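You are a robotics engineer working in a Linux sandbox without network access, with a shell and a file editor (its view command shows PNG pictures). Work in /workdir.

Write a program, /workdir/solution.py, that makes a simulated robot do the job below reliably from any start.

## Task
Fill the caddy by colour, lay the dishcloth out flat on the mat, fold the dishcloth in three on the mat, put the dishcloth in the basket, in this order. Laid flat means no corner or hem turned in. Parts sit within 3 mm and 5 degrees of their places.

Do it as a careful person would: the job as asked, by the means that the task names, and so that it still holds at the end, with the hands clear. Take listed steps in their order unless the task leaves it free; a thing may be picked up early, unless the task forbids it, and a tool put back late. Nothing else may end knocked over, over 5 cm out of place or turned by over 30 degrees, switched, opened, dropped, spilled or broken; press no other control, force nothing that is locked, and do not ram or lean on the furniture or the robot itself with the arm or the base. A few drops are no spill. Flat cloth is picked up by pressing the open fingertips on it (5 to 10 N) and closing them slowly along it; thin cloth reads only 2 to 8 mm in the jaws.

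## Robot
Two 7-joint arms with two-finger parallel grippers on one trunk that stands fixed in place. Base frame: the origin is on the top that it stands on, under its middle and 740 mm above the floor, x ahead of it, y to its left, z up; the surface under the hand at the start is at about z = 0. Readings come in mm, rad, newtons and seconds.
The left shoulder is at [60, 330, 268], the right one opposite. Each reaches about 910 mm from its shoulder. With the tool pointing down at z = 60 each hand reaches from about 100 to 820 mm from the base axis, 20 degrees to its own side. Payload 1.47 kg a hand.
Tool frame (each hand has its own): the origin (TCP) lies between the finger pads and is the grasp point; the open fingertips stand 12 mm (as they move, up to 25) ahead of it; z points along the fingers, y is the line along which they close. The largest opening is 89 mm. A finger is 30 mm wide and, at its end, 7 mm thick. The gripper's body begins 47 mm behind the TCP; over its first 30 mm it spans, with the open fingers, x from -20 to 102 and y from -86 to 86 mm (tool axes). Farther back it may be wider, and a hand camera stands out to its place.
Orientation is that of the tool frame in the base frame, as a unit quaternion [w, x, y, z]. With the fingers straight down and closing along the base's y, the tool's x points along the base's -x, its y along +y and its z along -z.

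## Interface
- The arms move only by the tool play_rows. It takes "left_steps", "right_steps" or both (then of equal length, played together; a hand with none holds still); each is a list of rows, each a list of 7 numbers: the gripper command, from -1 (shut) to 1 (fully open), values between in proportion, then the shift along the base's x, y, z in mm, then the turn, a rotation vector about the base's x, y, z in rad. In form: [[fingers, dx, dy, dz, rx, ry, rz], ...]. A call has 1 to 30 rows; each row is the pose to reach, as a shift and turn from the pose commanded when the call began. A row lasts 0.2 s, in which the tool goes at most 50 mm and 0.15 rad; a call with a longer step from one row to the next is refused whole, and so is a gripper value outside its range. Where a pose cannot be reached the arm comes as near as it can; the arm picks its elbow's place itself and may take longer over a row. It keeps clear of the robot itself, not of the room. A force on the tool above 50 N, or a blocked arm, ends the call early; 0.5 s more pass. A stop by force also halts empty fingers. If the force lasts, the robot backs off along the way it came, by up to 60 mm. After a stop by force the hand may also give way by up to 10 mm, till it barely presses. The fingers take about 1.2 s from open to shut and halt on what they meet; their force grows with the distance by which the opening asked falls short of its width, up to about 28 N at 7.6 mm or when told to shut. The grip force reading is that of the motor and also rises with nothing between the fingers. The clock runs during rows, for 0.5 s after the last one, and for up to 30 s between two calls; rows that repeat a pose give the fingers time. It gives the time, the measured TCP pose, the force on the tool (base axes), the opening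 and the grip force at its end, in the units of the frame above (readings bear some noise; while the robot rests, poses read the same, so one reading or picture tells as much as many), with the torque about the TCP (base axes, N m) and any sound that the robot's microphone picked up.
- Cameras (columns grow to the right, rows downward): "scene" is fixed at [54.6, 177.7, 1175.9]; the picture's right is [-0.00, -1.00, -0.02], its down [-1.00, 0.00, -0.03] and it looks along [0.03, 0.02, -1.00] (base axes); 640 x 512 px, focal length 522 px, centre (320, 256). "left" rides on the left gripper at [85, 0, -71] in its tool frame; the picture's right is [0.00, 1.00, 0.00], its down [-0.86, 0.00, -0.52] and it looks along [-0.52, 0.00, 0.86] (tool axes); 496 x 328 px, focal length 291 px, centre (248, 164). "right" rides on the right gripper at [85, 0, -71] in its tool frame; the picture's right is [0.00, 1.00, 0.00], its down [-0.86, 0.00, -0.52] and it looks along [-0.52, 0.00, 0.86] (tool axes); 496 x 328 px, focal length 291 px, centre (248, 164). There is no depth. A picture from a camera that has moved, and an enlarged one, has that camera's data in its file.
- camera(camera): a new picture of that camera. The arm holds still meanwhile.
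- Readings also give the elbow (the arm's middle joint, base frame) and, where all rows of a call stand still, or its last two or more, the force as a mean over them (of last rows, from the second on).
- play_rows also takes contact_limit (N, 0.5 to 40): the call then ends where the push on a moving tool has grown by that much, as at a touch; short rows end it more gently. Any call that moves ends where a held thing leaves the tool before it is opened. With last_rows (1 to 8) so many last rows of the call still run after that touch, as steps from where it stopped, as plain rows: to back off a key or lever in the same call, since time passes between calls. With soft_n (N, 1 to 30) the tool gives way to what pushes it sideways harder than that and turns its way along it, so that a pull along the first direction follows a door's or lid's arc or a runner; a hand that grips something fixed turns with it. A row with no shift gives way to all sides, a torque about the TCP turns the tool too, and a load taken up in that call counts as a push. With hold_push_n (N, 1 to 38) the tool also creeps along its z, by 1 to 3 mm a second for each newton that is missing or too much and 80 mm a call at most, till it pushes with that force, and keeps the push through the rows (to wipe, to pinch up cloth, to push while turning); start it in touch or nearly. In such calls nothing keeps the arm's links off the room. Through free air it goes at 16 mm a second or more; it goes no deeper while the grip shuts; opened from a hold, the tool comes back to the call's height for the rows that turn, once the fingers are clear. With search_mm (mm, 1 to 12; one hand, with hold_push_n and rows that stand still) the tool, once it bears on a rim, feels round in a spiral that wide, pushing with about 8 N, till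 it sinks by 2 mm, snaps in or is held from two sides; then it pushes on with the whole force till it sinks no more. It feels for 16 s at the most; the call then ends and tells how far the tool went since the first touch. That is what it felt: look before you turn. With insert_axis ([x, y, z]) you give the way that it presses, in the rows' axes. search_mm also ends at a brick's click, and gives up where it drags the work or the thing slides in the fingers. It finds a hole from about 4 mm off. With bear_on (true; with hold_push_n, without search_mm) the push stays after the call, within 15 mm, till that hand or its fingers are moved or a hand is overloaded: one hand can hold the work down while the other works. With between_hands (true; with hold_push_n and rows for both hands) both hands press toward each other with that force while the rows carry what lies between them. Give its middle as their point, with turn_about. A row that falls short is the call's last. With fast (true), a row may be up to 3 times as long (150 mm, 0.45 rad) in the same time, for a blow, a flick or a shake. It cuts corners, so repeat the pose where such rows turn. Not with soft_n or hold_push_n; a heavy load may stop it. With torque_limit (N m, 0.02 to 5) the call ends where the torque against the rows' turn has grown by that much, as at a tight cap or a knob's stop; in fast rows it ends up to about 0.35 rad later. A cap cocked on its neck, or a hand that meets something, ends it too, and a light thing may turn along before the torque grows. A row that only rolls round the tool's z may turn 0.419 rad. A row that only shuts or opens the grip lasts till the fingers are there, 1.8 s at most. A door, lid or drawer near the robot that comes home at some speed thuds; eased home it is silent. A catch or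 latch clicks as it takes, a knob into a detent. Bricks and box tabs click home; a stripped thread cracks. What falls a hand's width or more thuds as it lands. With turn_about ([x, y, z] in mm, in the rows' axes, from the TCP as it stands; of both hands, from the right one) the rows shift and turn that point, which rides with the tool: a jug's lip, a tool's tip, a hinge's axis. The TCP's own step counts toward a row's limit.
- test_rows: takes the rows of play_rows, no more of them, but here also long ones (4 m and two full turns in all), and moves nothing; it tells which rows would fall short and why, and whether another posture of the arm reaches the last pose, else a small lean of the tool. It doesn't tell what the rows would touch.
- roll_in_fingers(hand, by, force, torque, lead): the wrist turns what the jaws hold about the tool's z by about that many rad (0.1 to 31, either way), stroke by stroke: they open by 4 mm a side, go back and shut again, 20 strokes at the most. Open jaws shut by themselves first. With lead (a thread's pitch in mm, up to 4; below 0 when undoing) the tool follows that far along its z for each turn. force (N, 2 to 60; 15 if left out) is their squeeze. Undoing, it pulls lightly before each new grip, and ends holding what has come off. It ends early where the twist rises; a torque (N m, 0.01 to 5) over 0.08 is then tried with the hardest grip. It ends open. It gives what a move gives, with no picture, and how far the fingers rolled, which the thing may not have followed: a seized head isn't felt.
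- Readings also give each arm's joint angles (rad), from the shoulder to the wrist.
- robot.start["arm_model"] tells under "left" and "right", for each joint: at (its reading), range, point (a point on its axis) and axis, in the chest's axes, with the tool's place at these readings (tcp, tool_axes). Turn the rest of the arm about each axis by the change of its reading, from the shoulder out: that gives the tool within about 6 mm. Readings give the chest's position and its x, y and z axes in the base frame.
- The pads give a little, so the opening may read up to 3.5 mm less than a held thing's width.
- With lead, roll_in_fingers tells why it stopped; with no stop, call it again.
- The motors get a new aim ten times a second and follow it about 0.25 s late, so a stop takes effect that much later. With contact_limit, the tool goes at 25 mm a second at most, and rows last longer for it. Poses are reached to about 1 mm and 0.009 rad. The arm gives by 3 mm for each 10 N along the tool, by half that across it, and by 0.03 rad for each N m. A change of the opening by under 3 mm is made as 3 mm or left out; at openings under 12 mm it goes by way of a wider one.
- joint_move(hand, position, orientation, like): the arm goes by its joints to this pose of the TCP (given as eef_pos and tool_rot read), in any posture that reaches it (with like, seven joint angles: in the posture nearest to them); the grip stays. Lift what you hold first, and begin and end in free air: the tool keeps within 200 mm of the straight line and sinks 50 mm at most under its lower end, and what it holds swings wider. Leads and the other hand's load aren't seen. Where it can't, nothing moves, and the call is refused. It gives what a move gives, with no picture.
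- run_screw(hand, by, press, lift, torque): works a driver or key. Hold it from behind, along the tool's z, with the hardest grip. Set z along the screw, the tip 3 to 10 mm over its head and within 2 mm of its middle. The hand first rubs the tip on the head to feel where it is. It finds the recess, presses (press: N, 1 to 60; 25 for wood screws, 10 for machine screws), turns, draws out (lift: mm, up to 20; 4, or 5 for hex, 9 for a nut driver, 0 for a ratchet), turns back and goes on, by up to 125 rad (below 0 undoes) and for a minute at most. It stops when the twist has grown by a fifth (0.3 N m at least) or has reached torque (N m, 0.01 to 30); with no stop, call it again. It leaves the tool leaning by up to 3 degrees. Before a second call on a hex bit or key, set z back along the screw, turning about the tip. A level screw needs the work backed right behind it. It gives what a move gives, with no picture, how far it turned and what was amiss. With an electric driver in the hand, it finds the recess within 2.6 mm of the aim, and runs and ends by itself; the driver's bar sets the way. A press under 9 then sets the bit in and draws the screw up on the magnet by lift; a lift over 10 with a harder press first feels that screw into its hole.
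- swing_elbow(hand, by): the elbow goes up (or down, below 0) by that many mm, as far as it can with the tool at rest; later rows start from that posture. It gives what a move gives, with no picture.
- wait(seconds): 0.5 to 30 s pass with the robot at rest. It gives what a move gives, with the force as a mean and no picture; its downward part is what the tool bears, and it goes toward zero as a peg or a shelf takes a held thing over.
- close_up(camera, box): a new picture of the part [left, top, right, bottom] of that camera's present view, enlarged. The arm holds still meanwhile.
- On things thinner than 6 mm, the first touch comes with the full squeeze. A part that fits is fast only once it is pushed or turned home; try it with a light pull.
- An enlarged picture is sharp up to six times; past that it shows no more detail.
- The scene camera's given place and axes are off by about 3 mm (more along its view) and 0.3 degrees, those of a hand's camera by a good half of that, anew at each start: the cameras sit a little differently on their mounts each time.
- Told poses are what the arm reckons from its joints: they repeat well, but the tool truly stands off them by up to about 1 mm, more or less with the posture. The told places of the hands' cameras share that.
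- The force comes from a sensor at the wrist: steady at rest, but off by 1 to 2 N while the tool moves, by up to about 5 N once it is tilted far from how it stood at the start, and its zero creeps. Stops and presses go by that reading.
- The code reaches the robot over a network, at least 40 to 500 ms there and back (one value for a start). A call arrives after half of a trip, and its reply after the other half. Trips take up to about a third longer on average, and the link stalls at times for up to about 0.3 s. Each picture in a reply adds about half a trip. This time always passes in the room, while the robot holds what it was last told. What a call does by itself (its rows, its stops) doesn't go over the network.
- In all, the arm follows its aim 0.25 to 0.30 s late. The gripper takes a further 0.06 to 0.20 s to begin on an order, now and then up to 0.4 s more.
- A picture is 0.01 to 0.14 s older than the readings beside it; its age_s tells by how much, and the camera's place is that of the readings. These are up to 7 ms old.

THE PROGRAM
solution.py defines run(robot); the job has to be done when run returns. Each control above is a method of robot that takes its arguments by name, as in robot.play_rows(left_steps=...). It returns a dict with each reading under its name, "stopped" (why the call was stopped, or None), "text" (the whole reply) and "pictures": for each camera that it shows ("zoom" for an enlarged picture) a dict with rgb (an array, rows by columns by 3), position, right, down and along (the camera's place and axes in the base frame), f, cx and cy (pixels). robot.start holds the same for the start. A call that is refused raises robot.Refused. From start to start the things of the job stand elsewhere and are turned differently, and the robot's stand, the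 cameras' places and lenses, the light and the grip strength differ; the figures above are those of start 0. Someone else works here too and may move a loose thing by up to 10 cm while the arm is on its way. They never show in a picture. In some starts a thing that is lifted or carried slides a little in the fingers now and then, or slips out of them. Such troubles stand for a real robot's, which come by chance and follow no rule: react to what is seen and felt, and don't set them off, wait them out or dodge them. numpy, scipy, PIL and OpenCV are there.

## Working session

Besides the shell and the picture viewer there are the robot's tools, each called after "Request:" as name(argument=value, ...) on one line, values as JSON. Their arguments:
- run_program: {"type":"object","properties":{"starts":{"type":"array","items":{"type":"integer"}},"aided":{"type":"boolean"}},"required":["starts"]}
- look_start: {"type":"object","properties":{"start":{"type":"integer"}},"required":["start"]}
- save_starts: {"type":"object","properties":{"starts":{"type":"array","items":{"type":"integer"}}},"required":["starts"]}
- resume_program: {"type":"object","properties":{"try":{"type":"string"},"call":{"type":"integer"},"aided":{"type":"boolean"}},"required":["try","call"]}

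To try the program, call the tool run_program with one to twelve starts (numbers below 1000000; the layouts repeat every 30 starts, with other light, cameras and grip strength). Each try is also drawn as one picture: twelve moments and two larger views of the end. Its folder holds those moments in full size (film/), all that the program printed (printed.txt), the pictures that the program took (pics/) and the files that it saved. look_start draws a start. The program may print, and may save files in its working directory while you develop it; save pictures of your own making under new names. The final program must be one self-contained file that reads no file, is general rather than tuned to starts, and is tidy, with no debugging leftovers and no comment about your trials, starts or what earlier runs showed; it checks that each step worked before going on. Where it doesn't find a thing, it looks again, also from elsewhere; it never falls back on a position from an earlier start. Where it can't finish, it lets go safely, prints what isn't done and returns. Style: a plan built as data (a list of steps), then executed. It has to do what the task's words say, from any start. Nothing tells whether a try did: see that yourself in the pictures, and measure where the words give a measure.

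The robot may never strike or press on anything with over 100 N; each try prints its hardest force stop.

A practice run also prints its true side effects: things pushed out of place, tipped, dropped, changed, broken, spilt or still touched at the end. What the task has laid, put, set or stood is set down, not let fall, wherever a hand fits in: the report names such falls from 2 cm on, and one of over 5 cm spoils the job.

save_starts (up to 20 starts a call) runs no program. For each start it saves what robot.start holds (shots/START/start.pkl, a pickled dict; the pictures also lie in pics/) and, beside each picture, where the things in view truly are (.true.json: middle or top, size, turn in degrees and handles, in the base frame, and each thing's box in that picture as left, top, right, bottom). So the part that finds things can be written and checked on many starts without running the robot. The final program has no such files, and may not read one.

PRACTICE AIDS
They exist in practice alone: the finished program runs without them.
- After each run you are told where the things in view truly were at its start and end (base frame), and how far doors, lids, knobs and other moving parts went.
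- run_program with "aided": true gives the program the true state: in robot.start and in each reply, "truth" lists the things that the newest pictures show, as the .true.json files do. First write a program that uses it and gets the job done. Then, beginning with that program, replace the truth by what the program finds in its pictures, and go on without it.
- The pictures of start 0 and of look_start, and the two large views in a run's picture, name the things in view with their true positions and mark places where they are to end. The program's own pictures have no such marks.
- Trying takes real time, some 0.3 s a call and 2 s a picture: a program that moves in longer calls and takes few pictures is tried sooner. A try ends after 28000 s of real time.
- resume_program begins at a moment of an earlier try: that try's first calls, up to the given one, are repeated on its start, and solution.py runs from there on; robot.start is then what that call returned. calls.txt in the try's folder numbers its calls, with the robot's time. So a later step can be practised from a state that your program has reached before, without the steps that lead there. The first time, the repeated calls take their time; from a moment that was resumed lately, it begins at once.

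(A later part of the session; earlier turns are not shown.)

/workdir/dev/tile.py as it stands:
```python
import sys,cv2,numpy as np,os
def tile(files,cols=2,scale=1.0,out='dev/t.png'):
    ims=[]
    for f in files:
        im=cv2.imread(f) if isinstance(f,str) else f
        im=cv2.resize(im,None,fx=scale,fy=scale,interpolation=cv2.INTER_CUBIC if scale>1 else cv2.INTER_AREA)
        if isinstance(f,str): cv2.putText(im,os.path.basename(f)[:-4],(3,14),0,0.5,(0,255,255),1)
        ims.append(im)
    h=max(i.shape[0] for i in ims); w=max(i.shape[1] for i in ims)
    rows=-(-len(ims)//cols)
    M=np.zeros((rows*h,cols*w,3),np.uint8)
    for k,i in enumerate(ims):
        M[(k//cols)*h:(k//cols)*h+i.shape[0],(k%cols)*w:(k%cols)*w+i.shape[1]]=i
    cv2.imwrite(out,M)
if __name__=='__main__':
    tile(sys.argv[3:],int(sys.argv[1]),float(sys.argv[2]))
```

```bash
cd /workdir && cat src/b_vision.py && cat src/c_tins.py
```

```text
# ---------------------------------------------------------------- seeing

# Colours are (log red/green, log green/blue), with each camera's cast taken out by the mat's green.
MAT_GREEN = np.array([-0.42, 0.26])
CADDY_WOOD = np.array([0.23, 0.47])
WICKER = np.array([0.22, 0.46])

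FINGER_DEPTH = 100            # from a hand's camera to its fingers
TABLE_EDGE = 500
MAT_TOP = 3
CLOTH_LENGTH, CLOTH_WIDTH = 420, 300
TIN_RADIUS, TIN_HEIGHT = 20, 72
CADDY_SIZE, CADDY_TOP = (300, 88), 28
HOLE_RADIUS, HOLE_PITCH, HOLE_ROW, LABEL_ROW = 21, 58, -12, 28
BASKET_SIZE, BASKET_RIM, BASKET_FLOOR = (370, 210), 42, 8

Corner = collections.namedtuple('Corner', 'point outward angle')


def blurred(image, sigma):
    return cv2.GaussianBlur(np.asarray(image, np.float32), (0, 0), sigma)


def disc(radius):
    return cv2.getStructuringElement(cv2.MORPH_ELLIPSE, (2 * radius + 1,) * 2)


def grown(mask, radius):
    return cv2.dilate(mask.astype(np.uint8), disc(radius)) > 0


def shrunk(mask, radius):
    return cv2.erode(mask.astype(np.uint8), disc(radius)) > 0


def largest_part(mask, weight=None):
    labels, count = ndi.label(mask)
    if not count:
        return mask
    return labels == 1 + np.argmax(ndi.sum(mask if weight is None else weight, labels, range(1, count + 1)))


def colours(picture):
    """Log brightness and the two colour ratios of each pixel."""
    logs = np.log(blurred(picture['rgb'], 0.7) + 4)
    return np.dstack([logs.mean(2), logs[..., 0] - logs[..., 1], logs[..., 1] - logs[..., 2]])


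def colour_cast(picture):
    """The camera's cast, from a picture that shows a good part of the mat."""
    ratios = colours(picture)[..., 1:]
    green = ratios[..., 0] < np.percentile(ratios[..., 0], 3) + 0.12
    return np.median(ratios[green], axis=0) - MAT_GREEN


def project(picture, points):
    rays = np.asarray(points, float) - picture['position']
    scale = picture['f'] / np.maximum(rays @ picture['along'], 1e-6)
    return np.stack([picture['cx'] + scale * (rays @ picture['right']),
                     picture['cy'] + scale * (rays @ picture['down'])], -1)


def own_fingers(picture):
    """The near-black shapes that reach into a hand camera's picture from its lower edge."""
    brightness = blurred(picture['rgb'], 1.5).max(2)
    redness = colours(picture)[..., 1]
    low = (np.arange(len(brightness))[:, None] - picture['cy']) / picture['f'] > 0.08
    dark = (brightness < 0.36 * np.percentile(brightness, 90)) & low & (redness > -0.2) & (redness < 0.5)
    labels = ndi.label(grown(shrunk(dark, 3), 3))[0]
    return grown(np.isin(labels, labels[-1][labels[-1] > 0]), 4)


def anchored(picture, tcp):
    """A hand camera's picture with its place shifted sideways so that the fingers stand evenly about the TCP."""
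    low = slice(int(picture['cy'] + 0.14 * picture['f']), None)
    brightness = np.log(blurred(picture['rgb'], 0.8).max(2) + 10)
    edges = (abs(cv2.Sobel(brightness, -1, 1, 0)) * own_fingers(picture))[low]
    shifts = np.arange(-24, 25)
    match = np.array([(edges * np.roll(edges[:, ::-1], shift, 1)).sum() for shift in shifts])
    weights = np.maximum(match - 0.85 * match.max(), 1e-9)
    middle = (shifts @ weights / weights.sum() + edges.shape[1]) / 2 - picture['cx']
    position, right = np.array(picture['position']), np.array(picture['right'])
    return dict(picture, position=position + right * ((tcp - position) @ right - FINGER_DEPTH * middle / picture['f']))


def has_slid(before, after):
    """Whether the thing between the fingers has shifted; one of two bands of it may be hidden."""
    x, y, f = int(before['cx']), int(before['cy']), before['f']
    def detail(picture, top, bottom, margin):
        grey = np.log(blurred(picture['rgb'], 1).mean(2) + 15)
        return (grey - blurred(grey, 6))[y + int(top * f) - margin:y + int(bottom * f) + margin,
                                         x - int(0.09 * f) - margin:x + int(0.09 * f) + margin]
    match = max((cv2.matchTemplate(detail(after, *band, 12), detail(before, *band, 0), cv2.TM_CCOEFF_NORMED)
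                 for band in ((0.03, 0.2), (0.17, 0.45))), key=np.max)
    return match.max() < 0.5 or length(np.subtract(np.unravel_index(match.argmax(), match.shape), 12)) > 4


class Plan:
    """A picture redrawn as a plan of the level z, a cell a millimetre; rows run along x."""

    def __init__(self, picture, cast, middle, half_size, z):
        self.origin = np.round(np.asarray(middle, float) - half_size)
        self.xy = self.origin + np.indices(2 * np.broadcast_to(half_size, 2) + 1).transpose(1, 2, 0)
        pixels = project(picture, np.dstack([self.xy, np.full(self.xy.shape[:2], z)])).astype(np.float32) - 0.5
        redraw = lambda image: cv2.remap(image.astype(np.float32), pixels, None, cv2.INTER_LINEAR)
        self.seen = redraw(~own_fingers(picture)) > 0.99
        self.colour = redraw(colours(picture) - np.r_[0, cast])

    def at(self, image, points):
        cells = np.moveaxis(np.asarray(points, float) - self.origin, -1, 0)
        if image.ndim == 3:
            return np.stack([ndi.map_coordinates(layer, cells, order=1) for layer in np.moveaxis(image, 2, 0)], -1)
        return ndi.map_coordinates(image.astype(np.float32), cells, order=1)

    def likeness(self, ratios, tolerance):
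        return np.exp(-((self.colour[..., 1:] - ratios) ** 2).sum(2) / tolerance ** 2) * self.seen


def fit_shape(plan, likeness, shape, reach, angles):
    """Where a shape (weights over its own coordinates) fits best: middle, long axis and fit from 0 to 1."""
    coarse = blurred(likeness, 1)[::2, ::2]
    cells = np.indices((reach + 1,) * 2).transpose(1, 2, 0) * 2.0 - reach
    def fit(angle):
        weights = shape(cells @ unit(angle), cells @ unit(angle + 90)).astype(np.float32)
        scores = cv2.filter2D(coarse, -1, weights / weights[weights > 0].sum(), borderType=cv2.BORDER_CONSTANT)
        return float(scores.max()), angle, np.unravel_index(scores.argmax(), scores.shape)
    rough = max(map(fit, angles))[1]
    score, angle, cell = max(map(fit, rough + np.arange(-3, 3.1, 0.5)))
    return plan.origin + 2 * np.array(cell), unit(angle), score


def circle(radius):
    """An outline, as 36 points and their outward directions."""
    outward = np.array([unit(angle) for angle in range(0, 360, 10)])
    return radius * outward, outward


def oblong(angle):
    """The outline of a tin that lies on its side."""
    axes = np.array([unit(angle), unit(angle + 90)])
    sides = [((u, side * TIN_RADIUS), (0, side)) for side in (-1, 1) for u in np.linspace(-30, 30, 12)]
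    ends = [((side * TIN_HEIGHT / 2, v), (side, 0)) for side in (-1, 1) for v in np.linspace(-14, 14, 6)]
    return tuple(np.array(part) @ axes for part in zip(*sides, *ends))


def contrasts(plan, middles, outline):
    """The contrasts across an outline that is laid round each of these middles, the weakest first."""
    points, outward = outline
    inner, outer = (plan.at(plan.colour, middles[:, None] + points + side * outward) for side in (-2, 2))
    return np.sort(np.linalg.norm(inner - outer, axis=2), axis=1)


def centre_outline(plan, near, outline, within):
    """The middle, within so many mm of a point, round which an outline is clearest."""
    for reach, pitch in ((within, 1.0), (1.5, 0.25)):
        steps = np.arange(-reach, reach + pitch / 2, pitch)
        middles = near + np.array(list(itertools.product(steps, steps)))
        near = middles[np.argmax(contrasts(plan, middles, outline)[:, 4:26].mean(1))]
    return near


def find_slots(plan):
    """The caddy's holes, each as its middle and the place and colour of its label; plan at the caddy's top."""
    def shape(along, across):
        board = (abs(along) < CADDY_SIZE[0] / 2) & (abs(across) < CADDY_SIZE[1] / 2)
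        around = (abs(along) < CADDY_SIZE[0] / 2 + 10) & (abs(across) < CADDY_SIZE[1] / 2 + 10) & ~board
        from_hole = abs((along + HOLE_PITCH / 2) % HOLE_PITCH - HOLE_PITCH / 2)
        hole = np.hypot(from_hole, across - HOLE_ROW) < HOLE_RADIUS
        label = board & (from_hole < 23) & (abs(across - LABEL_ROW) < 13)
        return 1.0 * (board & ~hole & ~label) - around - label
    middle, axis, fit = fit_shape(plan, plan.likeness(CADDY_WOOD, 0.16), shape, 176, range(0, 360, 5))
    if fit < 0.25:
        return []
    slots = []
    for i in range(-2, 3):
        column = middle + i * HOLE_PITCH * axis
        margins = [[column + u * axis + (LABEL_ROW + side * v) * left_of(axis) for u in range(-14, 15, 2)]
                   for side in (-1, 1) for v in range(6, 13)]
        colour = max(np.median(plan.at(plan.colour, margins), axis=1), key=lambda c: length(c[1:] - CADDY_WOOD))
        slots.append((column + HOLE_ROW * left_of(axis), column + LABEL_ROW * left_of(axis), colour))
    return slots


def tin_likeness(plan, label_colour):
    """How much each cell has the colour of a label, in sun or shade, where a tin can be."""
    hue = label_colour[1:] * (length(label_colour[1:]) > 0.25)
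    palest = np.clip(0.7 - 0.8 * (plan.colour[..., 0] - label_colour[0]), 0.55, 0.9)
    strength = np.clip(plan.colour[..., 1:] @ hue / (hue @ hue + 1e-6), palest, 2)
    like = plan.likeness(strength[..., None] * hue, 0.16 + 0.15 * strength * length(hue))
    free = np.min([np.linalg.norm(plan.xy - base, axis=2) for base in (*ARM_BASE.values(), (0, 0))], axis=0) > 65
    return like * free * (plan.xy[..., 0] < TABLE_EDGE + 8)


def disc_mean(image, radius):
    weights = disc(radius).astype(np.float32)
    return cv2.filter2D(image.astype(np.float32), -1, weights / weights.sum())


def find_tin(plan, label_colour):
    """The middle of the lid that has this label's colour, or None; plan at the lids' level."""
    brightness = plan.colour[..., 0]
    like = tin_likeness(plan, label_colour) * np.exp(-((brightness - label_colour[0] - 0.12) / 0.75) ** 4)
    fit = disc_mean(like, 14) * np.exp(-disc_mean((brightness - blurred(brightness, 3)) ** 2, 14) / 0.08 ** 2)
    candidates = ((fit > 0.4) & shrunk(plan.seen, TIN_RADIUS))[::2, ::2]
    middles, fit = plan.xy[::2, ::2][candidates], fit[::2, ::2][candidates]
    scores = fit * np.minimum(contrasts(plan, middles, circle(TIN_RADIUS))[:, 4:13].mean(1), 0.3)
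    find_tin.s=(scores.max(initial=0),len(scores) and scores[np.linalg.norm(middles-middles[np.argmax(scores)],axis=1)>25].max(initial=0)) #DEV
    if scores.max(initial=0) < 0.155:
        return None
    return centre_outline(plan, middles[np.argmax(scores)], circle(TIN_RADIUS), 3)


def find_fallen_tin(plan, label_colour, label):
    """The middle of a tin that lies on its side and the way to its lid, or None; plan at its axis."""
    like = tin_likeness(plan, label_colour) * (plan.colour[..., 0] < label_colour[0] + 0.7)
    fit = disc_mean(like, 17)
    candidates = ((fit > 0.3) & shrunk(plan.seen, TIN_RADIUS) & (np.linalg.norm(plan.xy - label, axis=2) > 25))[::3, ::3]
    middles, fit = plan.xy[::3, ::3][candidates], fit[::3, ::3][candidates]
    angles = np.arange(0, 180, 10)
    scores = np.array([fit * contrasts(plan, middles, oblong(angle))[:, 5:18].mean(1) for angle in angles])
    find_fallen_tin.s=(scores.max(initial=0),) #DEV
    if scores.max(initial=0) < 0.1:
        return None
    turn, place = np.unravel_index(scores.argmax(), scores.shape)
    fits = [(centre_outline(plan, middles[place], oblong(angle), 4), angle) for angle in angles[turn] + np.arange(-6, 7, 3)]
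    middle, angle = max(fits, key=lambda f: contrasts(plan, f[0][None], oblong(f[1]))[0, 4:26].mean())
    ends = plan.at(disc_mean(like, 5), [[middle + side * 29 * unit(angle) + v * unit(angle + 90) for v in (-8, 0, 8)]
                                        for side in (1, -1)]).mean(1)
    return middle, unit(angle + 180 * np.argmax(ends))


def find_basket(plan):
    """The basket's middle and long axis (pointing away from the robot), or None; plan at its rim."""
    def shape(along, across):
        outside = np.maximum(abs(along) - BASKET_SIZE[0] / 2, abs(across) - BASKET_SIZE[1] / 2)
        return 1.0 * ((outside > -14) & (outside < 0)) - ((outside > 0) & (outside < 12))
    middle, axis, fit = fit_shape(plan, plan.likeness(WICKER, 0.25), shape, 232, range(-90, 90, 4))
    return (middle, axis) if fit > 0.2 else None


def find_mat(plan):
    """The mat's lowest and highest x and y, or None."""
    green = largest_part(grown(shrunk(plan.likeness(MAT_GREEN, 0.2) > 0.5, 2), 2) | cloth_mask(plan))
    green &= plan.colour[..., 1] < -0.25
    if green.sum() < 20000:
        return None
    return np.percentile(plan.xy[green], [0.1, 99.9], axis=0)


def find_table_edge(plan):
    """The x at which the table gives way to the darker floor; plan at the table's top."""
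    bare = shrunk(plan.seen, 3) & ~grown(cloth_mask(plan), 25) & (abs(plan.xy[..., 0] - TABLE_EDGE) < 20)
    darkening = -np.gradient(plan.colour[..., 0], axis=0) * bare
    return plan.origin[0] + np.argmax(darkening.sum(1))


def cloth_mask(plan):
    """The red and white cloth, told from the mat by its redness and from wood by its lack of yellow."""
    red, yellow = plan.colour[..., 1], blurred(plan.colour[..., 2], 1)
    on_table = (plan.xy[..., 0] < TABLE_EDGE - 4) & (np.linalg.norm(plan.xy - ARM_BASE['left'], axis=2) > 72)
    not_green = plan.seen & on_table & (red > -0.2)
    like = not_green & (yellow < 0.125 + 0.13 * np.clip(red, 0, 1.2)) & (yellow > -0.12)
    checks = like & (red > 0.2)
    like |= not_green & grown(like, 2) & grown(red < -0.3, 3)
    like = shrunk(grown(like, 1), 1) & grown(shrunk(checks, 2), 28)
    labels, count = ndi.label(grown(shrunk(like, 1), 1))
    if not count:
        return labels > 0
    sizes = np.minimum(*(ndi.sum(part, labels, range(1, count + 1)) for part in (checks, red < 0.45)))
    return ndi.binary_fill_holes(labels == 1 + np.argmax(sizes)) & (sizes.max() > 300)


class Sheet:
    """The cloth as seen in a plan."""

    def __init__(self, plan):
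        self.plan, self.mask = plan, cloth_mask(plan)
        self.points = plan.xy[self.mask]
        self.on_table = self.points[self.points[:, 0] < TABLE_EDGE - 20]
        self.area = len(self.points) / (CLOTH_LENGTH * CLOTH_WIDTH)

    def tips(self):
        """The corners of the outline, as far as it lies on the table; each is judged by the cloth within 45 mm."""
        if not len(self.on_table):
            return []
        tips = []
        for point in cv2.approxPolyDP(cv2.convexHull(self.on_table.astype(np.int32)), 7, True)[:, 0].astype(float):
            near = self.points[np.linalg.norm(self.points - point, axis=1) < 45]
            tips.append(Corner(point, unit(heading(point - near.mean(0))), 360 * len(near) / (math.pi * 45 ** 2)))
        return tips

    def weave_offset(self, point, direction):
        """By how many degrees the checks near a point are turned from a direction, from -45 to 45."""
        near = shrunk(self.mask, 4) & (np.linalg.norm(self.plan.xy - point, axis=2) < 75)
        along_x, along_y = np.gradient(blurred(self.plan.colour[..., 1], 1.5))
        slope = (along_x + 1j * along_y)[near]
        weave = math.degrees(np.angle((slope ** 4 / np.maximum(abs(slope), 1e-9) ** 2).sum())) / 4
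        return (weave - heading(direction) + 45) % 90 - 45

    def edge_point(self, near, inward):
        """Where a line that runs inward through a point first meets the cloth."""
        line = near + np.arange(-25.0, 40)[:, None] * inward
        return line[np.argmax(self.plan.at(self.mask, line) > 0.5)]

    def spreading_corners(self):
        """A right and a left corner to hang the cloth by, or None; best are the ends of a long hem that faces away."""
        def cost(pair):
            span = pair[1].point - pair[0].point
            beyond = ((self.points - pair[0].point) @ left_of(span) < -15).mean()
            least, most = sorted(abs(self.weave_offset(corner.point, span)) for corner in pair)
            blunt = sum(max(0, corner.angle - 110) for corner in pair)
            size = max((400 - length(span)) / 10, 0, (length(span) - 440) / 4)
            return 90 * beyond + least + 0.3 * most + blunt + size + abs(heading(span) - 90) / 4
        def can_be_held(right, left):
            span = left.point - right.point
            return (length(span) > 190 and -10 < heading(span) < 145 and can_pinch('right', right.point)
                    and (can_pinch('left', left.point) or right.point[0] > 250 and heading(span) > 80))
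        pairs = [pair for pair in itertools.permutations([tip for tip in self.tips() if tip.angle < 145], 2) if can_be_held(*pair)]
        self.costs = [(round(cost(p)), p[0].point, p[1].point) for p in sorted(pairs, key=cost)] #DEV
        return min(pairs, key=cost, default=None)

    def direction(self):
        return (cv2.minAreaRect(self.points.astype(np.float32))[2] + 45) % 90 - 45

    def corners(self):
        """Near right, far right, far left, near left."""
        return [self.points[np.argmax(self.points @ unit(self.direction() + diagonal))] for diagonal in (-135, -45, 45, 135)]

    def bluntness(self):
        """The cloth's area within 20 mm of the bluntest corner's tip; a square corner has 400 square mm."""
        depths = [self.points @ unit(self.direction() + diagonal) for diagonal in (-135, -45, 45, 135)]
        return max((depth > depth.max() - 20).sum() for depth in depths)

    def extents(self):
        """The cloth's size from near to far, and from side to side, each at several places."""
        u, v = self.points @ unit(self.direction()), self.points @ unit(self.direction() + 90)
        def across(a, b):
            return np.array([np.ptp(a[abs(b - level) < 2]) for level in np.linspace(b.min() + 30, b.max() - 30, 11)])
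        return across(u, v), across(v, u)

    def share_within(self, middle, axis, size):
        offsets = (self.points - middle) @ np.array([axis, left_of(axis)]).T
        return (abs(offsets) < np.divide(size, 2)).all(1).sum() / max(len(offsets), 1)

    def matches(self, plan):
        """Whether another plan shows the cloth in the same place."""
        differs = (cloth_mask(plan) != (self.plan.at(self.mask, plan.xy) > 0.5)) & plan.seen
        return shrunk(differs, 7).sum() < 300


# ---------------------------------------------------------------- the job

class Setback(Exception):
    """A step did not go as planned and has to be begun anew."""


class Job:
    """The arms, and what has been seen so far."""

    def __init__(self, robot):
        self.arms = Arms(robot)
        self.cast = {}
        self.mat = None
        self.sheet = None

    def survey(self, hand, xy, yaw, height=540):
        """A picture from straight above xy; it has to show a part of the mat."""
        self.arms.go(hand, view_pose(xy, height, yaw), opening=OPEN)
        picture = self.arms.picture(hand)
        self.cast[hand] = colour_cast(picture)
        return picture

    def close_look(self, hand, middle, half_size, z):
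        picture = anchored(self.arms.picture(hand), self.arms.frame(hand)[0])
        return Plan(picture, self.cast[hand], middle, half_size, z)


# ---------------------------------------------------------------- the caddy

TIN_VIEWS = [((280, -160), -270), ((340, -90), -255), ((240, -90), -275), ((320, -220), -245)]
RIGHT_ASIDE = pose((400, -480), 350, -60)
HOLE_FLOOR = 6
TIN_GRIP = 27                 # fingertips above the foot of a held tin
TIN_OPENING = 62
OVER_TINS = 120
LOOK_FROM = 90                # fingertips above what is looked at closely


class Tin:
    """A tin, standing or lying along an axis, and the hole that has its colour."""

    def __init__(self, hole, label, colour, place, axis):
        self.hole, self.label, self.colour, self.place, self.axis = hole, label, colour, place, axis

    def is_home(self):
        return self.axis is None and length(self.place - self.hole) < 10


def survey_caddy(job):
    job.arms.go('right', RIGHT_ASIDE)
    for xy, yaw in TIN_VIEWS:
        picture = job.survey('left', xy, yaw)
        tops, lids, lying = (Plan(picture, job.cast['left'], (260, -130), (260, 290), z) for z in (CADDY_TOP, TIN_HEIGHT, TIN_RADIUS))
        tins = []
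        for hole, label, colour in find_slots(tops):
            place = find_tin(lids, colour)
            found = find_fallen_tin(lying, colour, label) if place is None else (place, None)
            tins += [Tin(hole, label, colour, *found)] if found else []
        if len(tins) == 5:
            return tins
    raise Setback('the caddy and its five tins are not all in sight')


def hover(arms, xy, z, yaw):
    arms.go('left', pose((max(xy[0], 130), xy[1]), z, yaw), opening=TIN_OPENING)


def holds_tin(arms):
    return abs(arms.gap('left') - 2 * TIN_RADIUS + 1) < 4


def lower_and_let_go(arms, place, lowest):
    """Lowers the left hand until what it holds bears on something, opens it and lifts it clear."""
    arms.go('left', np.r_[place, lowest, arms.pose('left')[3:]], contact_limit=4)
    arms.jaws(['left'], [TIN_OPENING - 6])
    arms.go('left', arms.raised('left', max(20, OVER_TINS - arms.pose('left')[2])))


def stand_up(job, tin, others):
    """Takes a lying tin by its sides and stands it on the mat."""
    arms = job.arms
    yaw = heading(tin.axis) + 180
    yaw += best_yaw('left', [(tin.place, yaw)], -180, 360)
    hover(arms, tin.place - 25 * tin.axis, TIN_HEIGHT + LOOK_FROM, yaw)
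    found = find_fallen_tin(job.close_look('left', tin.place, 110, TIN_RADIUS), tin.colour, tin.label)
    if not found:
        raise Setback('a lying tin is no longer where it was')
    grip, yaw = found[0] + 12 * found[1], heading(found[1]) + 180
    yaw += best_yaw('left', [(grip, yaw)], arms.yaw['left'], 360)
    arms.go('left', pose(grip, 130, yaw), pose(grip, 90, yaw))
    arms.go('left', pose(grip, -3, yaw), contact_limit=4)
    arms.go('left', arms.raised('left', 4))
    arms.jaws(['left'], [0])
    spots = [job.mat[0] + [x, 60] for x in (240, 170, 310)]
    spot = max(spots, key=lambda spot: min(130, *(length(spot - other) for other in others)))
    side = heading(spot - ARM_BASE['left']) - 270
    if not holds_tin(arms) or arms.go('left', arms.raised('left', 85), pose(spot, 90, side), pose(spot, 75, side, -82 * unit(side))):
        arms.jaws(['left'], [TIN_OPENING])
        arms.go('left', pose(arms.pose('left')[:2], 160, arms.yaw['left']))
        raise Setback('a lying tin was not held')
    lower_and_let_go(arms, spot, 30)
    arms.go('left', pose(spot, 200, side))
    tin.place, tin.axis = spot + 22 * unit(side), None


def grip_yaw(tin, others):
    """A yaw at which the fingers come down clear of the other tins."""
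    def room(yaw):
        fingers = [tin + side * 42 * unit(yaw + 90) for side in (-1, 1)]
        return min([length(finger - other) for finger in fingers for other in others] + [44])
    return max((-180, -205, -155, -230, -130, -270), key=room)


def grip_tin(job, tin, others):
    """Closes the left hand on a standing tin; returns where its middle is, ahead of the fingers."""
    arms = job.arms
    for _ in range(5):
        yaw = grip_yaw(tin.place, others)
        hover(arms, tin.place, TIN_HEIGHT + LOOK_FROM, yaw)
        expected, tin.place = tin.place, find_tin(job.close_look('left', tin.place, 130, TIN_HEIGHT - 3), tin.colour)
        if tin.place is None:
            raise Setback('a tin is no longer where it was')
        if length(tin.place - expected) > 15:
            continue
        arms.go('left', pose(tin.place, TIN_HEIGHT + 20, yaw))
        again = find_tin(job.close_look('left', tin.place, 130, TIN_HEIGHT - 2), tin.colour)
        if again is not None and length(again - tin.place) > 6:
            tin.place = again
            continue
        blocked = arms.go('left', pose(tin.place, TIN_GRIP, yaw), contact_limit=4)
        if blocked and arms.pose('left')[2] < CADDY_TOP + 5:
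            blocked = arms.go('left', arms.raised('left', 4))
        if not blocked:
            arms.jaws(['left'], [0])
            if holds_tin(arms):
                return (tin.place - arms.pose('left')[:2]) @ unit(yaw)
            arms.jaws(['left'], [TIN_OPENING])
        arms.go('left', arms.raised('left', OVER_TINS - arms.pose('left')[2]))
    raise Setback('a tin could not be gripped')


def tin_route(start, goal, yaw, others):
    """Poses, from the present one on, that lead a held tin just over the caddy's top and round the others."""
    corners = way_round(start[:2], goal, others, 57)
    z = start[2] + (CADDY_TOP + 8 if corners else TIN_HEIGHT + 20)
    route = [start, pose(start[:2], z, start[3])]
    for corner in corners or [goal]:
        legs = math.ceil(length(corner - route[-1][:2]) / 80)
        route += list(np.linspace(route[-1], pose(corner, z, yaw), legs + 1)[1:])
    return route


def take_tin_back(arms, route):
    """Goes back along a route, a little higher, and stands the held tin where it was."""
    arms.go('left', arms.raised('left', 10), *(p + [0, 0, 10, 0, 0, 0] for p in route[:0:-1]), step=20)
    lower_and_let_go(arms, route[0][:2], route[0][2] - 4)


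def put_tin_home(job, tin, others, row):
    arms = job.arms
    yaw = heading(row) - 180
    hover(arms, tin.hole, CADDY_TOP + LOOK_FROM + 20, yaw)
    hole = centre_outline(job.close_look('left', tin.hole, 50, CADDY_TOP), tin.hole, circle(HOLE_RADIUS), 12)
    aim = hole - grip_tin(job, tin, others) * unit(yaw)
    route, gripped = tin_route(arms.pose('left'), aim, yaw, others), arms.picture('left')
    for i, station in enumerate(route[1:], 1):
        stopped = arms.go('left', station, contact_limit=4)
        if not holds_tin(arms):
            arms.jaws(['left'], [TIN_OPENING])
            arms.go('left', arms.raised('left', 90))
            raise Setback('a tin slipped out of the fingers')
        if stopped or i + 1 < len(route) and has_slid(gripped, arms.picture('left')):
            take_tin_back(arms, route[:i])
            raise Setback('a tin slid in the fingers')
    arms.go('left', pose(aim, route[0][2] - 4, yaw), contact_limit=4)
    is_high = lambda: arms.pose('left')[2] > route[0][2] + CADDY_TOP - 8
    if is_high() and holds_tin(arms) and not has_slid(gripped, arms.picture('left')):
        arms.jaws(['left'], [0, 0], hold_push_n=8, search_mm=5)
        DEV(job,'searched',hole) #DEV
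        if is_high():
            take_tin_back(arms, route)
            raise Setback('a tin did not go into its hole')
    arms.jaws(['left'], [46, TIN_OPENING - 6])
    arms.go('left', arms.raised('left', OVER_TINS - arms.pose('left')[2]))
    tin.place = hole


def fill_caddy(job):
    tins = survey_caddy(job)
    others = lambda tin: [other.place for other in tins if other is not tin]
    for tin in tins:
        if tin.axis is not None:
            stand_up(job, tin, others(tin))
    row = (tins[-1].hole - tins[0].hole) / (4 * HOLE_PITCH)
    for tin in tins:
        if not tin.is_home():
            put_tin_home(job, tin, others(tin), row)


def caddy_is_full(job):
    return all(tin.is_home() for tin in survey_caddy(job))
```

```bash
cd /workdir && R=runs/040_start2 && python3 dev/tile.py 3 1 $R/068_survey_mat_r.png $R/074_scoop_l.png $R/077_scoop_l.png $R/079_scoop_l.png $R/081_scoop_l.png $R/083_put_in_basket_l.png $R/085_put_in_basket_l.png $R/088_put_in_basket_l.png $R/092_survey_basket_l.png && tail -45 $R/log.txt | cut -c1-220
```

```text
 56 223.3 third True (array([512.7,  58.2]), array([1. , 0.2]))
 57 227.3 move right [ 455.2  -24.8  149.8 -170.4    0.2    0.5] F [-0.1  0.5 -0.3] gap 50.0 q 0.36 0.15 0.31 2.02 -0.05 0.96 0.53
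 58 227.3 pic 058_slide_to_edge_r [[507, 132, 0], [519, -7, -13], [240, -62, 9], [228, 81, 36]] [140 285 146 286] open 0.37 top 36.0
 59 229.8 move right [ 455.1  -24.4   49.6 -169.9    0.6   -3.2] F [-0.2  0.4 -0.3] gap 0.0 q 0.41 0.35 0.28 2.08 -0.21 0.76 0.65
 60 232.2 move right [ 454.8  -23.8   10.4 -170.5    0.5   -3.2] F [-0.5  0.4 -0.5] gap 0.0 q 0.43 0.43 0.25 2.09 -0.25 0.68 0.69
 61 233.9 jaws right [ 455.9  -23.8    3.9 -170.4    0.6   -3.2] F [-2.5 -1.9  7.8] gap 0.0 {'hold_push_n': 7}
 62 233.9 pic 062_slide_to_edge_r [[507, 132, 0], [518, -7, -13], [240, -62, 9], [228, 81, 36]] [140 284 146 286] open 0.37 top 36.0
 63 236.8 move right [ 460.1  -23.9    3.9 -170.2    0.5   -2.9] F [-5.3  0.5  6.4] gap 0.0 q 0.43 0.45 0.25 2.07 -0.25 0.67 0.68
 64 236.8 pic 064_slide_to_edge_r [[507, 132, 0], [519, -7, -13], [240, -62, 9], [228, 81, 36]] [140 285 146 286] open 0.37 top 36.0
 65 238.5 move right [ 461.7  -26.9   80.4 -170.5    0.6   -3.1] F [-0.2  0.5 -0.6] gap 0.0 q 0.40 0.30 0.28 2.05 -0.18 0.84 0.62
 66 239.6 move left [ 380.6  560.2  219.8 -140.1    0.1   -0.1] F [ 0.   0.  -0.1] gap 29.6 q 0.52 -0.52 -0.98 2.24 -0.45 1.24 0.46
 67 243.0 move right [319.8 157.2 414.4 -89.8  -0.   31.2] F [-0.1  0.3 -0.5] gap 88.8 q 0.46 -0.13 0.46 1.76 0.43 1.09 -0.78
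 68 243.0 pic 068_survey_mat_r [[507, 132, 0], [519, -6, -13], [240, -62, 9], [228, 81, 36]] [139 285 146 286] open 0.37 top 36.0
 68 243.0 ([272, 283, 287, 141, 145, 151, 716], 0.33) [[507, 132, 0], [519, -6, -13], [240, -62, 9], [228, 81, 36]] [139 285 146 286] open 0.37 top 36.0
 68 243.0 third True (array([512.5,  58.5]), array([1. , 0.2]))
 69 247.3 move right [ 399.9 -480.5  349.8  -60.3   -0.1   -0.2] F [-0.6  0.3 -0.4] gap 88.8 q 0.18 -0.40 -0.46 1.96 -0.18 1.54 -2.33
 70 252.5 move left [252.8 590.  394.1   0.4 -30.9  -0.2] F [ 0.7  0.5 -1. ] gap 88.4 q 0.03 -0.16 -0.59 1.65 -0.40 2.07 2.50
 71 252.5 pic 071_survey_basket_l [[507, 132, 0], [519, -6, -13], [240, -62, 9], [228, 81, 36]] [139 285 146 286] open 0.37 top 36.0
 72 257.1 move left [450.3 349.5 249.7 -90.3  -0.1   0.1] F [-0.1 -0.1  0.1] gap 88.4 q 0.52 -0.34 -0.50 2.20 -0.17 1.24 1.66
 73 259.5 move left [482.4  53.  150.7 -79.9   0.1   0.2] F [ 0.  -0.2 -0.1] gap 88.4 q 0.72 0.17 -0.15 1.99 0.03 0.98 2.31
 74 259.5 pic 074_scoop_l [[507, 132, 0], [519, -6, -13], [240, -62, 9], [228, 81, 36]] [139 285 146 286] open 0.37 top 36.0
 74 259.5 edge [501.6  56.5] [512.5  58.5] 9.989406585693361
 75 262.2 move left [514.5  59.6  32.9 -80.  -31.6  -5.8] F [ 0.6  0.5 -1.2] gap 88.4 q 0.49 0.83 -0.14 1.34 0.39 1.49 1.98
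 76 266.4 move left [466.4  49.8  -8.4 -79.9 -31.6  -5.5] F [ 0.8  0.6 -1.1] gap 88.4 q 0.55 0.77 -0.13 1.58 0.41 1.31 1.97
 77 266.4 pic 077_scoop_l [[507, 132, 0], [519, -6, -13], [240, -62, 9], [228, 81, 36]] [139 285 146 286] open 0.37 top 36.0
 78 269.9 move left [451.   47.7  36.  -80.  -31.6  -5.5] F [ 1.   0.6 -1. ] gap 88.4 q 0.57 0.65 -0.13 1.65 0.40 1.35 2.00
 79 269.9 pic 079_scoop_l [[504, 125, 22], [523, -5, 11], [240, -62, 9], [228, 81, 36]] [132 289 146 280] open 0.35 top 36.0
 80 274.2 move left [485.6  54.   11.6 -80.2 -31.6  -5.6] F [ 0.7  0.4 -0.2] gap 2.1 q 0.52 0.78 -0.13 1.49 0.40 1.38 1.97
 81 274.2 pic 081_scoop_l [[500, 121, 19], [519, -4, 16], [240, -62, 9], [228, 81, 36]] [126 285 146 275] open 0.35 top 36.0
 81 274.2 scooped 2.1
 82 279.3 move left [333.9  27.1 380.3 -80.2   0.   -0.2] F [-0.1  0.  -0.6] gap 2.1 q 0.91 -0.21 -0.07 1.75 -0.01 1.59 2.59
 83 279.3 pic 083_put_in_basket_l [[351, 97, 381], [318, 39, 54], [249, -35, 16], [291, 91, 97]] [334 108 156 290] open 0.13 top 387.0
 83 279.3 hang [[351, 97, 381], [318, 39, 54], [249, -35, 16], [291, 91, 97]] [334 108 156 290] open 0.13 top 387.0
 84 283.4 swung [-1.382, -0.482, -0.033, 1.957, -0.007, 1.871, 0.197]
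 85 283.4 pic 085_put_in_basket_l [[114, 663, 370], [75, 567, 55], [293, 472, 7], [128, 638, 91]] [332 243 249 280] open 0.21 top 384.0
 85 283.4 over [[114, 663, 370], [75, 567, 55], [293, 472, 7], [128, 638, 91]] [332 243 249 280] open 0.21 top 384.0
 87 293.6 move left [364.4 601.2  22.  -87.8 -24.8  -1. ] F [ 0.1  0.2 -0.7] gap 2.1 q -1.08 0.44 0.51 2.07 -0.47 1.12 1.34
 88 293.6 pic 088_put_in_basket_l [[358, 677, 26], [84, 570, 16], [300, 535, 19], [100, 634, 13]] [294 219 223 262] open 0.31 top 55.0
 88 293.6 laid [[358, 677, 26], [84, 570, 16], [300, 535, 19], [100, 634, 13]] [294 219 223 262] open 0.31 top 55.0
 89 295.6 jaws left [364.2 601.3  22.1 -87.8 -24.8  -1. ] F [ 0.7  0.1 -0.8] gap 19.9 
 90 297.6 move left [398.3 600.8 200.3 -87.7  -0.1   0.1] F [-0.4 -0.3 -0.1] gap 19.9 q -1.19 -0.13 0.50 2.17 0.07 1.08 0.88
 91 301.2 move left [253.  590.5 394.   -0.1 -30.6  -0.1] F [ 1.   0.3 -1.1] gap 88.8 q -1.41 -0.18 0.67 1.67 -0.27 2.00 2.31
 92 301.2 pic 092_survey_basket_l [[358, 677, 9], [84, 570, 16], [300, 534, 21], [100, 635, 14]] [294 219 224 261] open 0.31 top 55.0
 92 301.2 B ([207, 281, 289, 99, 137, 153, 1179], 0.3) [[358, 677, 9], [84, 570, 16], [300, 534, 21], [100, 635, 14]] [294 219 224 261] open 0.31 top 55.0
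 92 301.2 in True
```

View /workdir/dev/t.png

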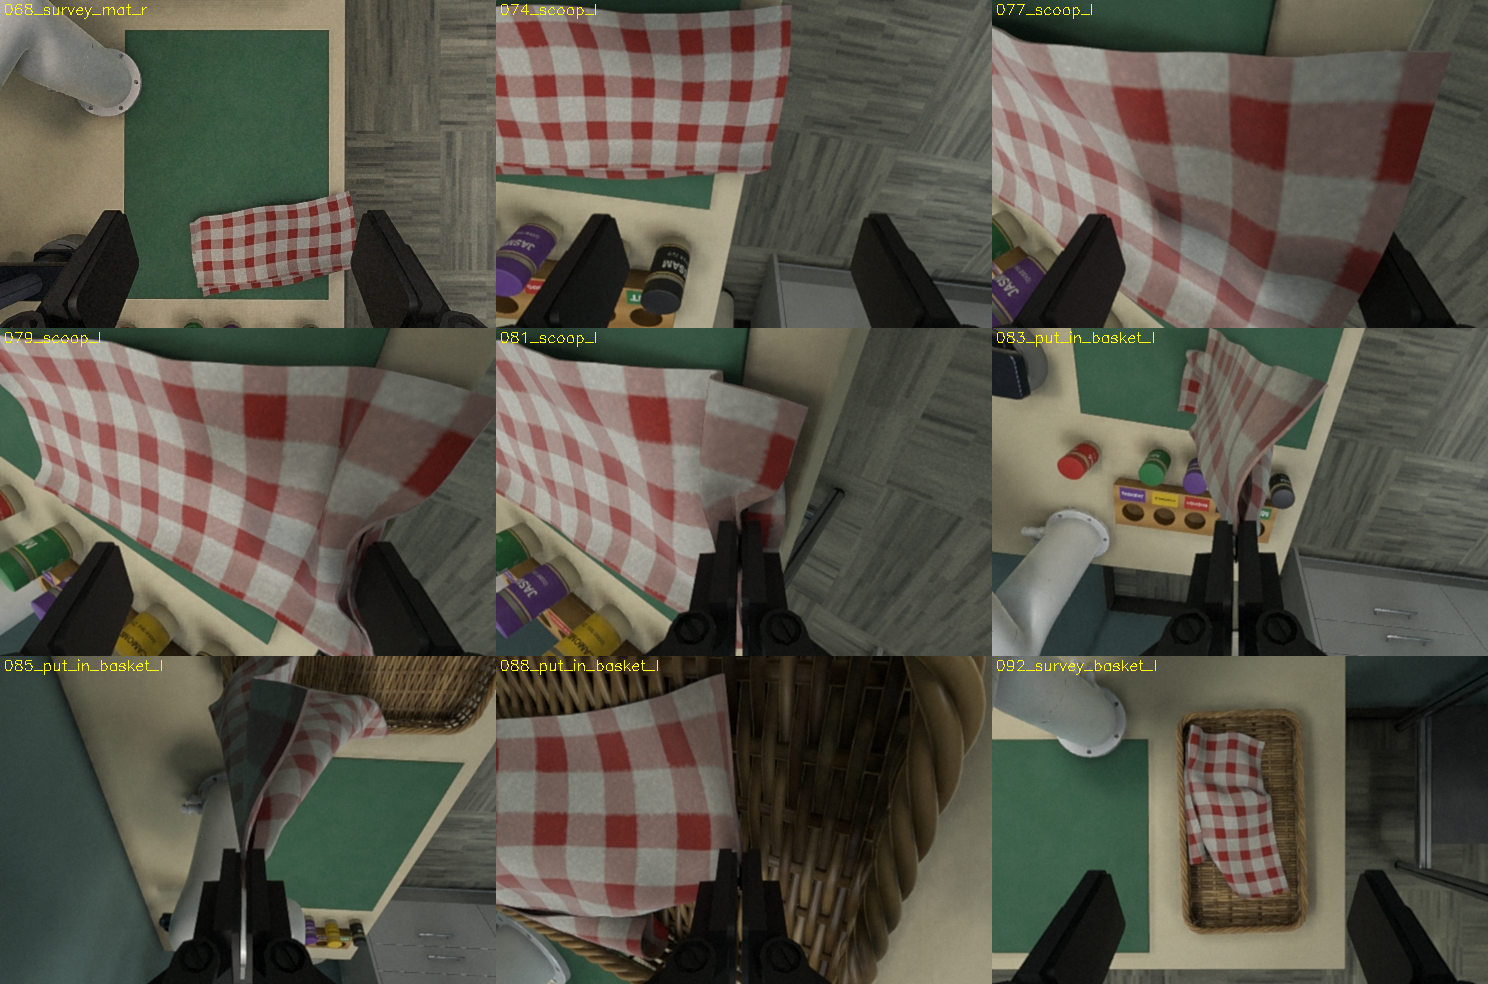

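```bash
cd /workdir && sed -n 60,70p runs/040_start2/calls.txt | cut -c1-150; sed -n 18,36p runs/040_start2/log.txt | cut -c1-200; R=runs/040_start2; python3 dev/tile.py 3 1 $R/020_survey_mat_r.png $R/022_slide_to_edge_r.png $R/026_slide_to_edge_r.png $R/028_slide_to_edge_r.png $R/032_survey_mat_r.png
```

```text
60 150.7 s play_rows
61 151.9 s play_rows
62 153.9 s play_rows
63 157.4 s play_rows
64 160.2 s play_rows
65 160.5 s camera
66 164.5 s play_rows
67 164.7 s camera
68 167.0 s play_rows
69 169.4 s play_rows
70 171.0 s play_rows
 12 141.8 jaws left [ 421.   255.7    5.2 -178.1    0.5    0.1] F [-0.4  2.3  5.4] gap 2.7 {'hold_push_n': 7}
 12 141.8 jaws right [ 191.7  247.9    4.1 -178.2    0.2    0.1] F [ 0.  -0.8  6.2] gap 2.3 {'hold_push_n': 7}
 13 143.5 move left [ 419.8  254.6   20.3 -178.2    0.3    0. ] F [-0.6 -0.3 -0.2] gap 2.7 q 0.87 0.04 -0.65 2.62 0.05 0.48 0.20
 13 143.5 move right [ 191.1  246.4   18.  -178.2    0.2   -0.1] F [ 0.5  0.6 -0.5] gap 2.3 q 0.93 0.70 0.50 1.69 -0.43 0.86 1.58
 14 149.1 move left [ 426.9   24.2   14.6 -178.2    0.2    0.1] F [-0.5  0.3  0.3] gap 2.7 q 1.08 0.36 -0.38 2.21 0.23 0.60 0.56
 14 149.1 move right [ 199.6   17.3   14.3 -178.2   -0.1   -0. ] F [ 0.4 -0.1  0.8] gap 2.3 q 0.56 0.09 0.61 2.60 -0.11 0.47 1.24
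 15 150.7 jaws left [ 426.8   24.5   14.5 -178.2    0.1    0.1] F [-0.1 -0.1  0. ] gap 29.6 
 15 150.7 jaws right [ 198.9   18.2   14.2 -178.3   -0.2   -0. ] F [-0.1  0.7 -0.4] gap 30.0 
 16 151.9 move left [ 427.4   25.4   94.5 -178.2   -0.     0.2] F [ 0.  -0.3  0.2] gap 29.6 q 1.11 0.19 -0.43 2.16 0.10 0.81 0.65
 16 151.9 move right [ 198.9   17.9   93.3 -178.2   -0.     0.1] F [ 0.   0.3 -0.4] gap 30.0 q 0.57 -0.18 0.62 2.54 0.15 0.75 1.04
 17 153.9 move right [ 304.7 -149.9  249.8 -150.1   -3.5   -2.1] F [-0.4  0.1 -0.8] gap 30.0 q 0.50 -0.53 0.10 2.38 0.06 1.36 0.05
 18 157.4 move left [ 379.4  559.9  220.3 -140.1    0.1   -0.2] F [ 0.5 -0.4  0.2] gap 29.6 q 0.51 -0.52 -0.97 2.24 -0.44 1.24 0.45
 19 160.2 move right [320.1 157.8 415.2 -89.7   0.   31.2] F [0.  0.6 0.1] gap 88.4 q 0.80 -0.12 0.14 1.76 0.37 1.07 -0.74
 20 160.2 pic 020_survey_mat_r [[462, 146, 4], [460, 7, 4], [171, -18, 9], [176, 128, 36]] [139 290 149 288] open 0.38 top 36.0
 20 160.2 ([300, 305, 306, 138, 147, 152, 769], 0.35) [[462, 146, 4], [460, 7, 4], [171, -18, 9], [176, 128, 36]] [139 290 149 288] open 0.38 top 36.0
 20 160.2 folded True
 21 164.5 move right [ 391.6    2.   148.4 -177.3   -0.3   -0.1] F [-0.5  0.5 -0.1] gap 49.6 q 0.64 0.07 0.15 2.13 -0.01 0.95 0.74
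 22 164.5 pic 022_slide_to_edge_r [[462, 146, 4], [460, 7, 4], [171, -18, 9], [176, 128, 36]] [139 290 149 288] open 0.38 top 36.0
 23 167.0 move right [ 390.4    1.5   50.5 -177.     0.2   -2.7] F [-0.2  0.3 -0.3] gap 0.0 q 0.66 0.25 0.14 2.20 -0.11 0.73 0.83
```

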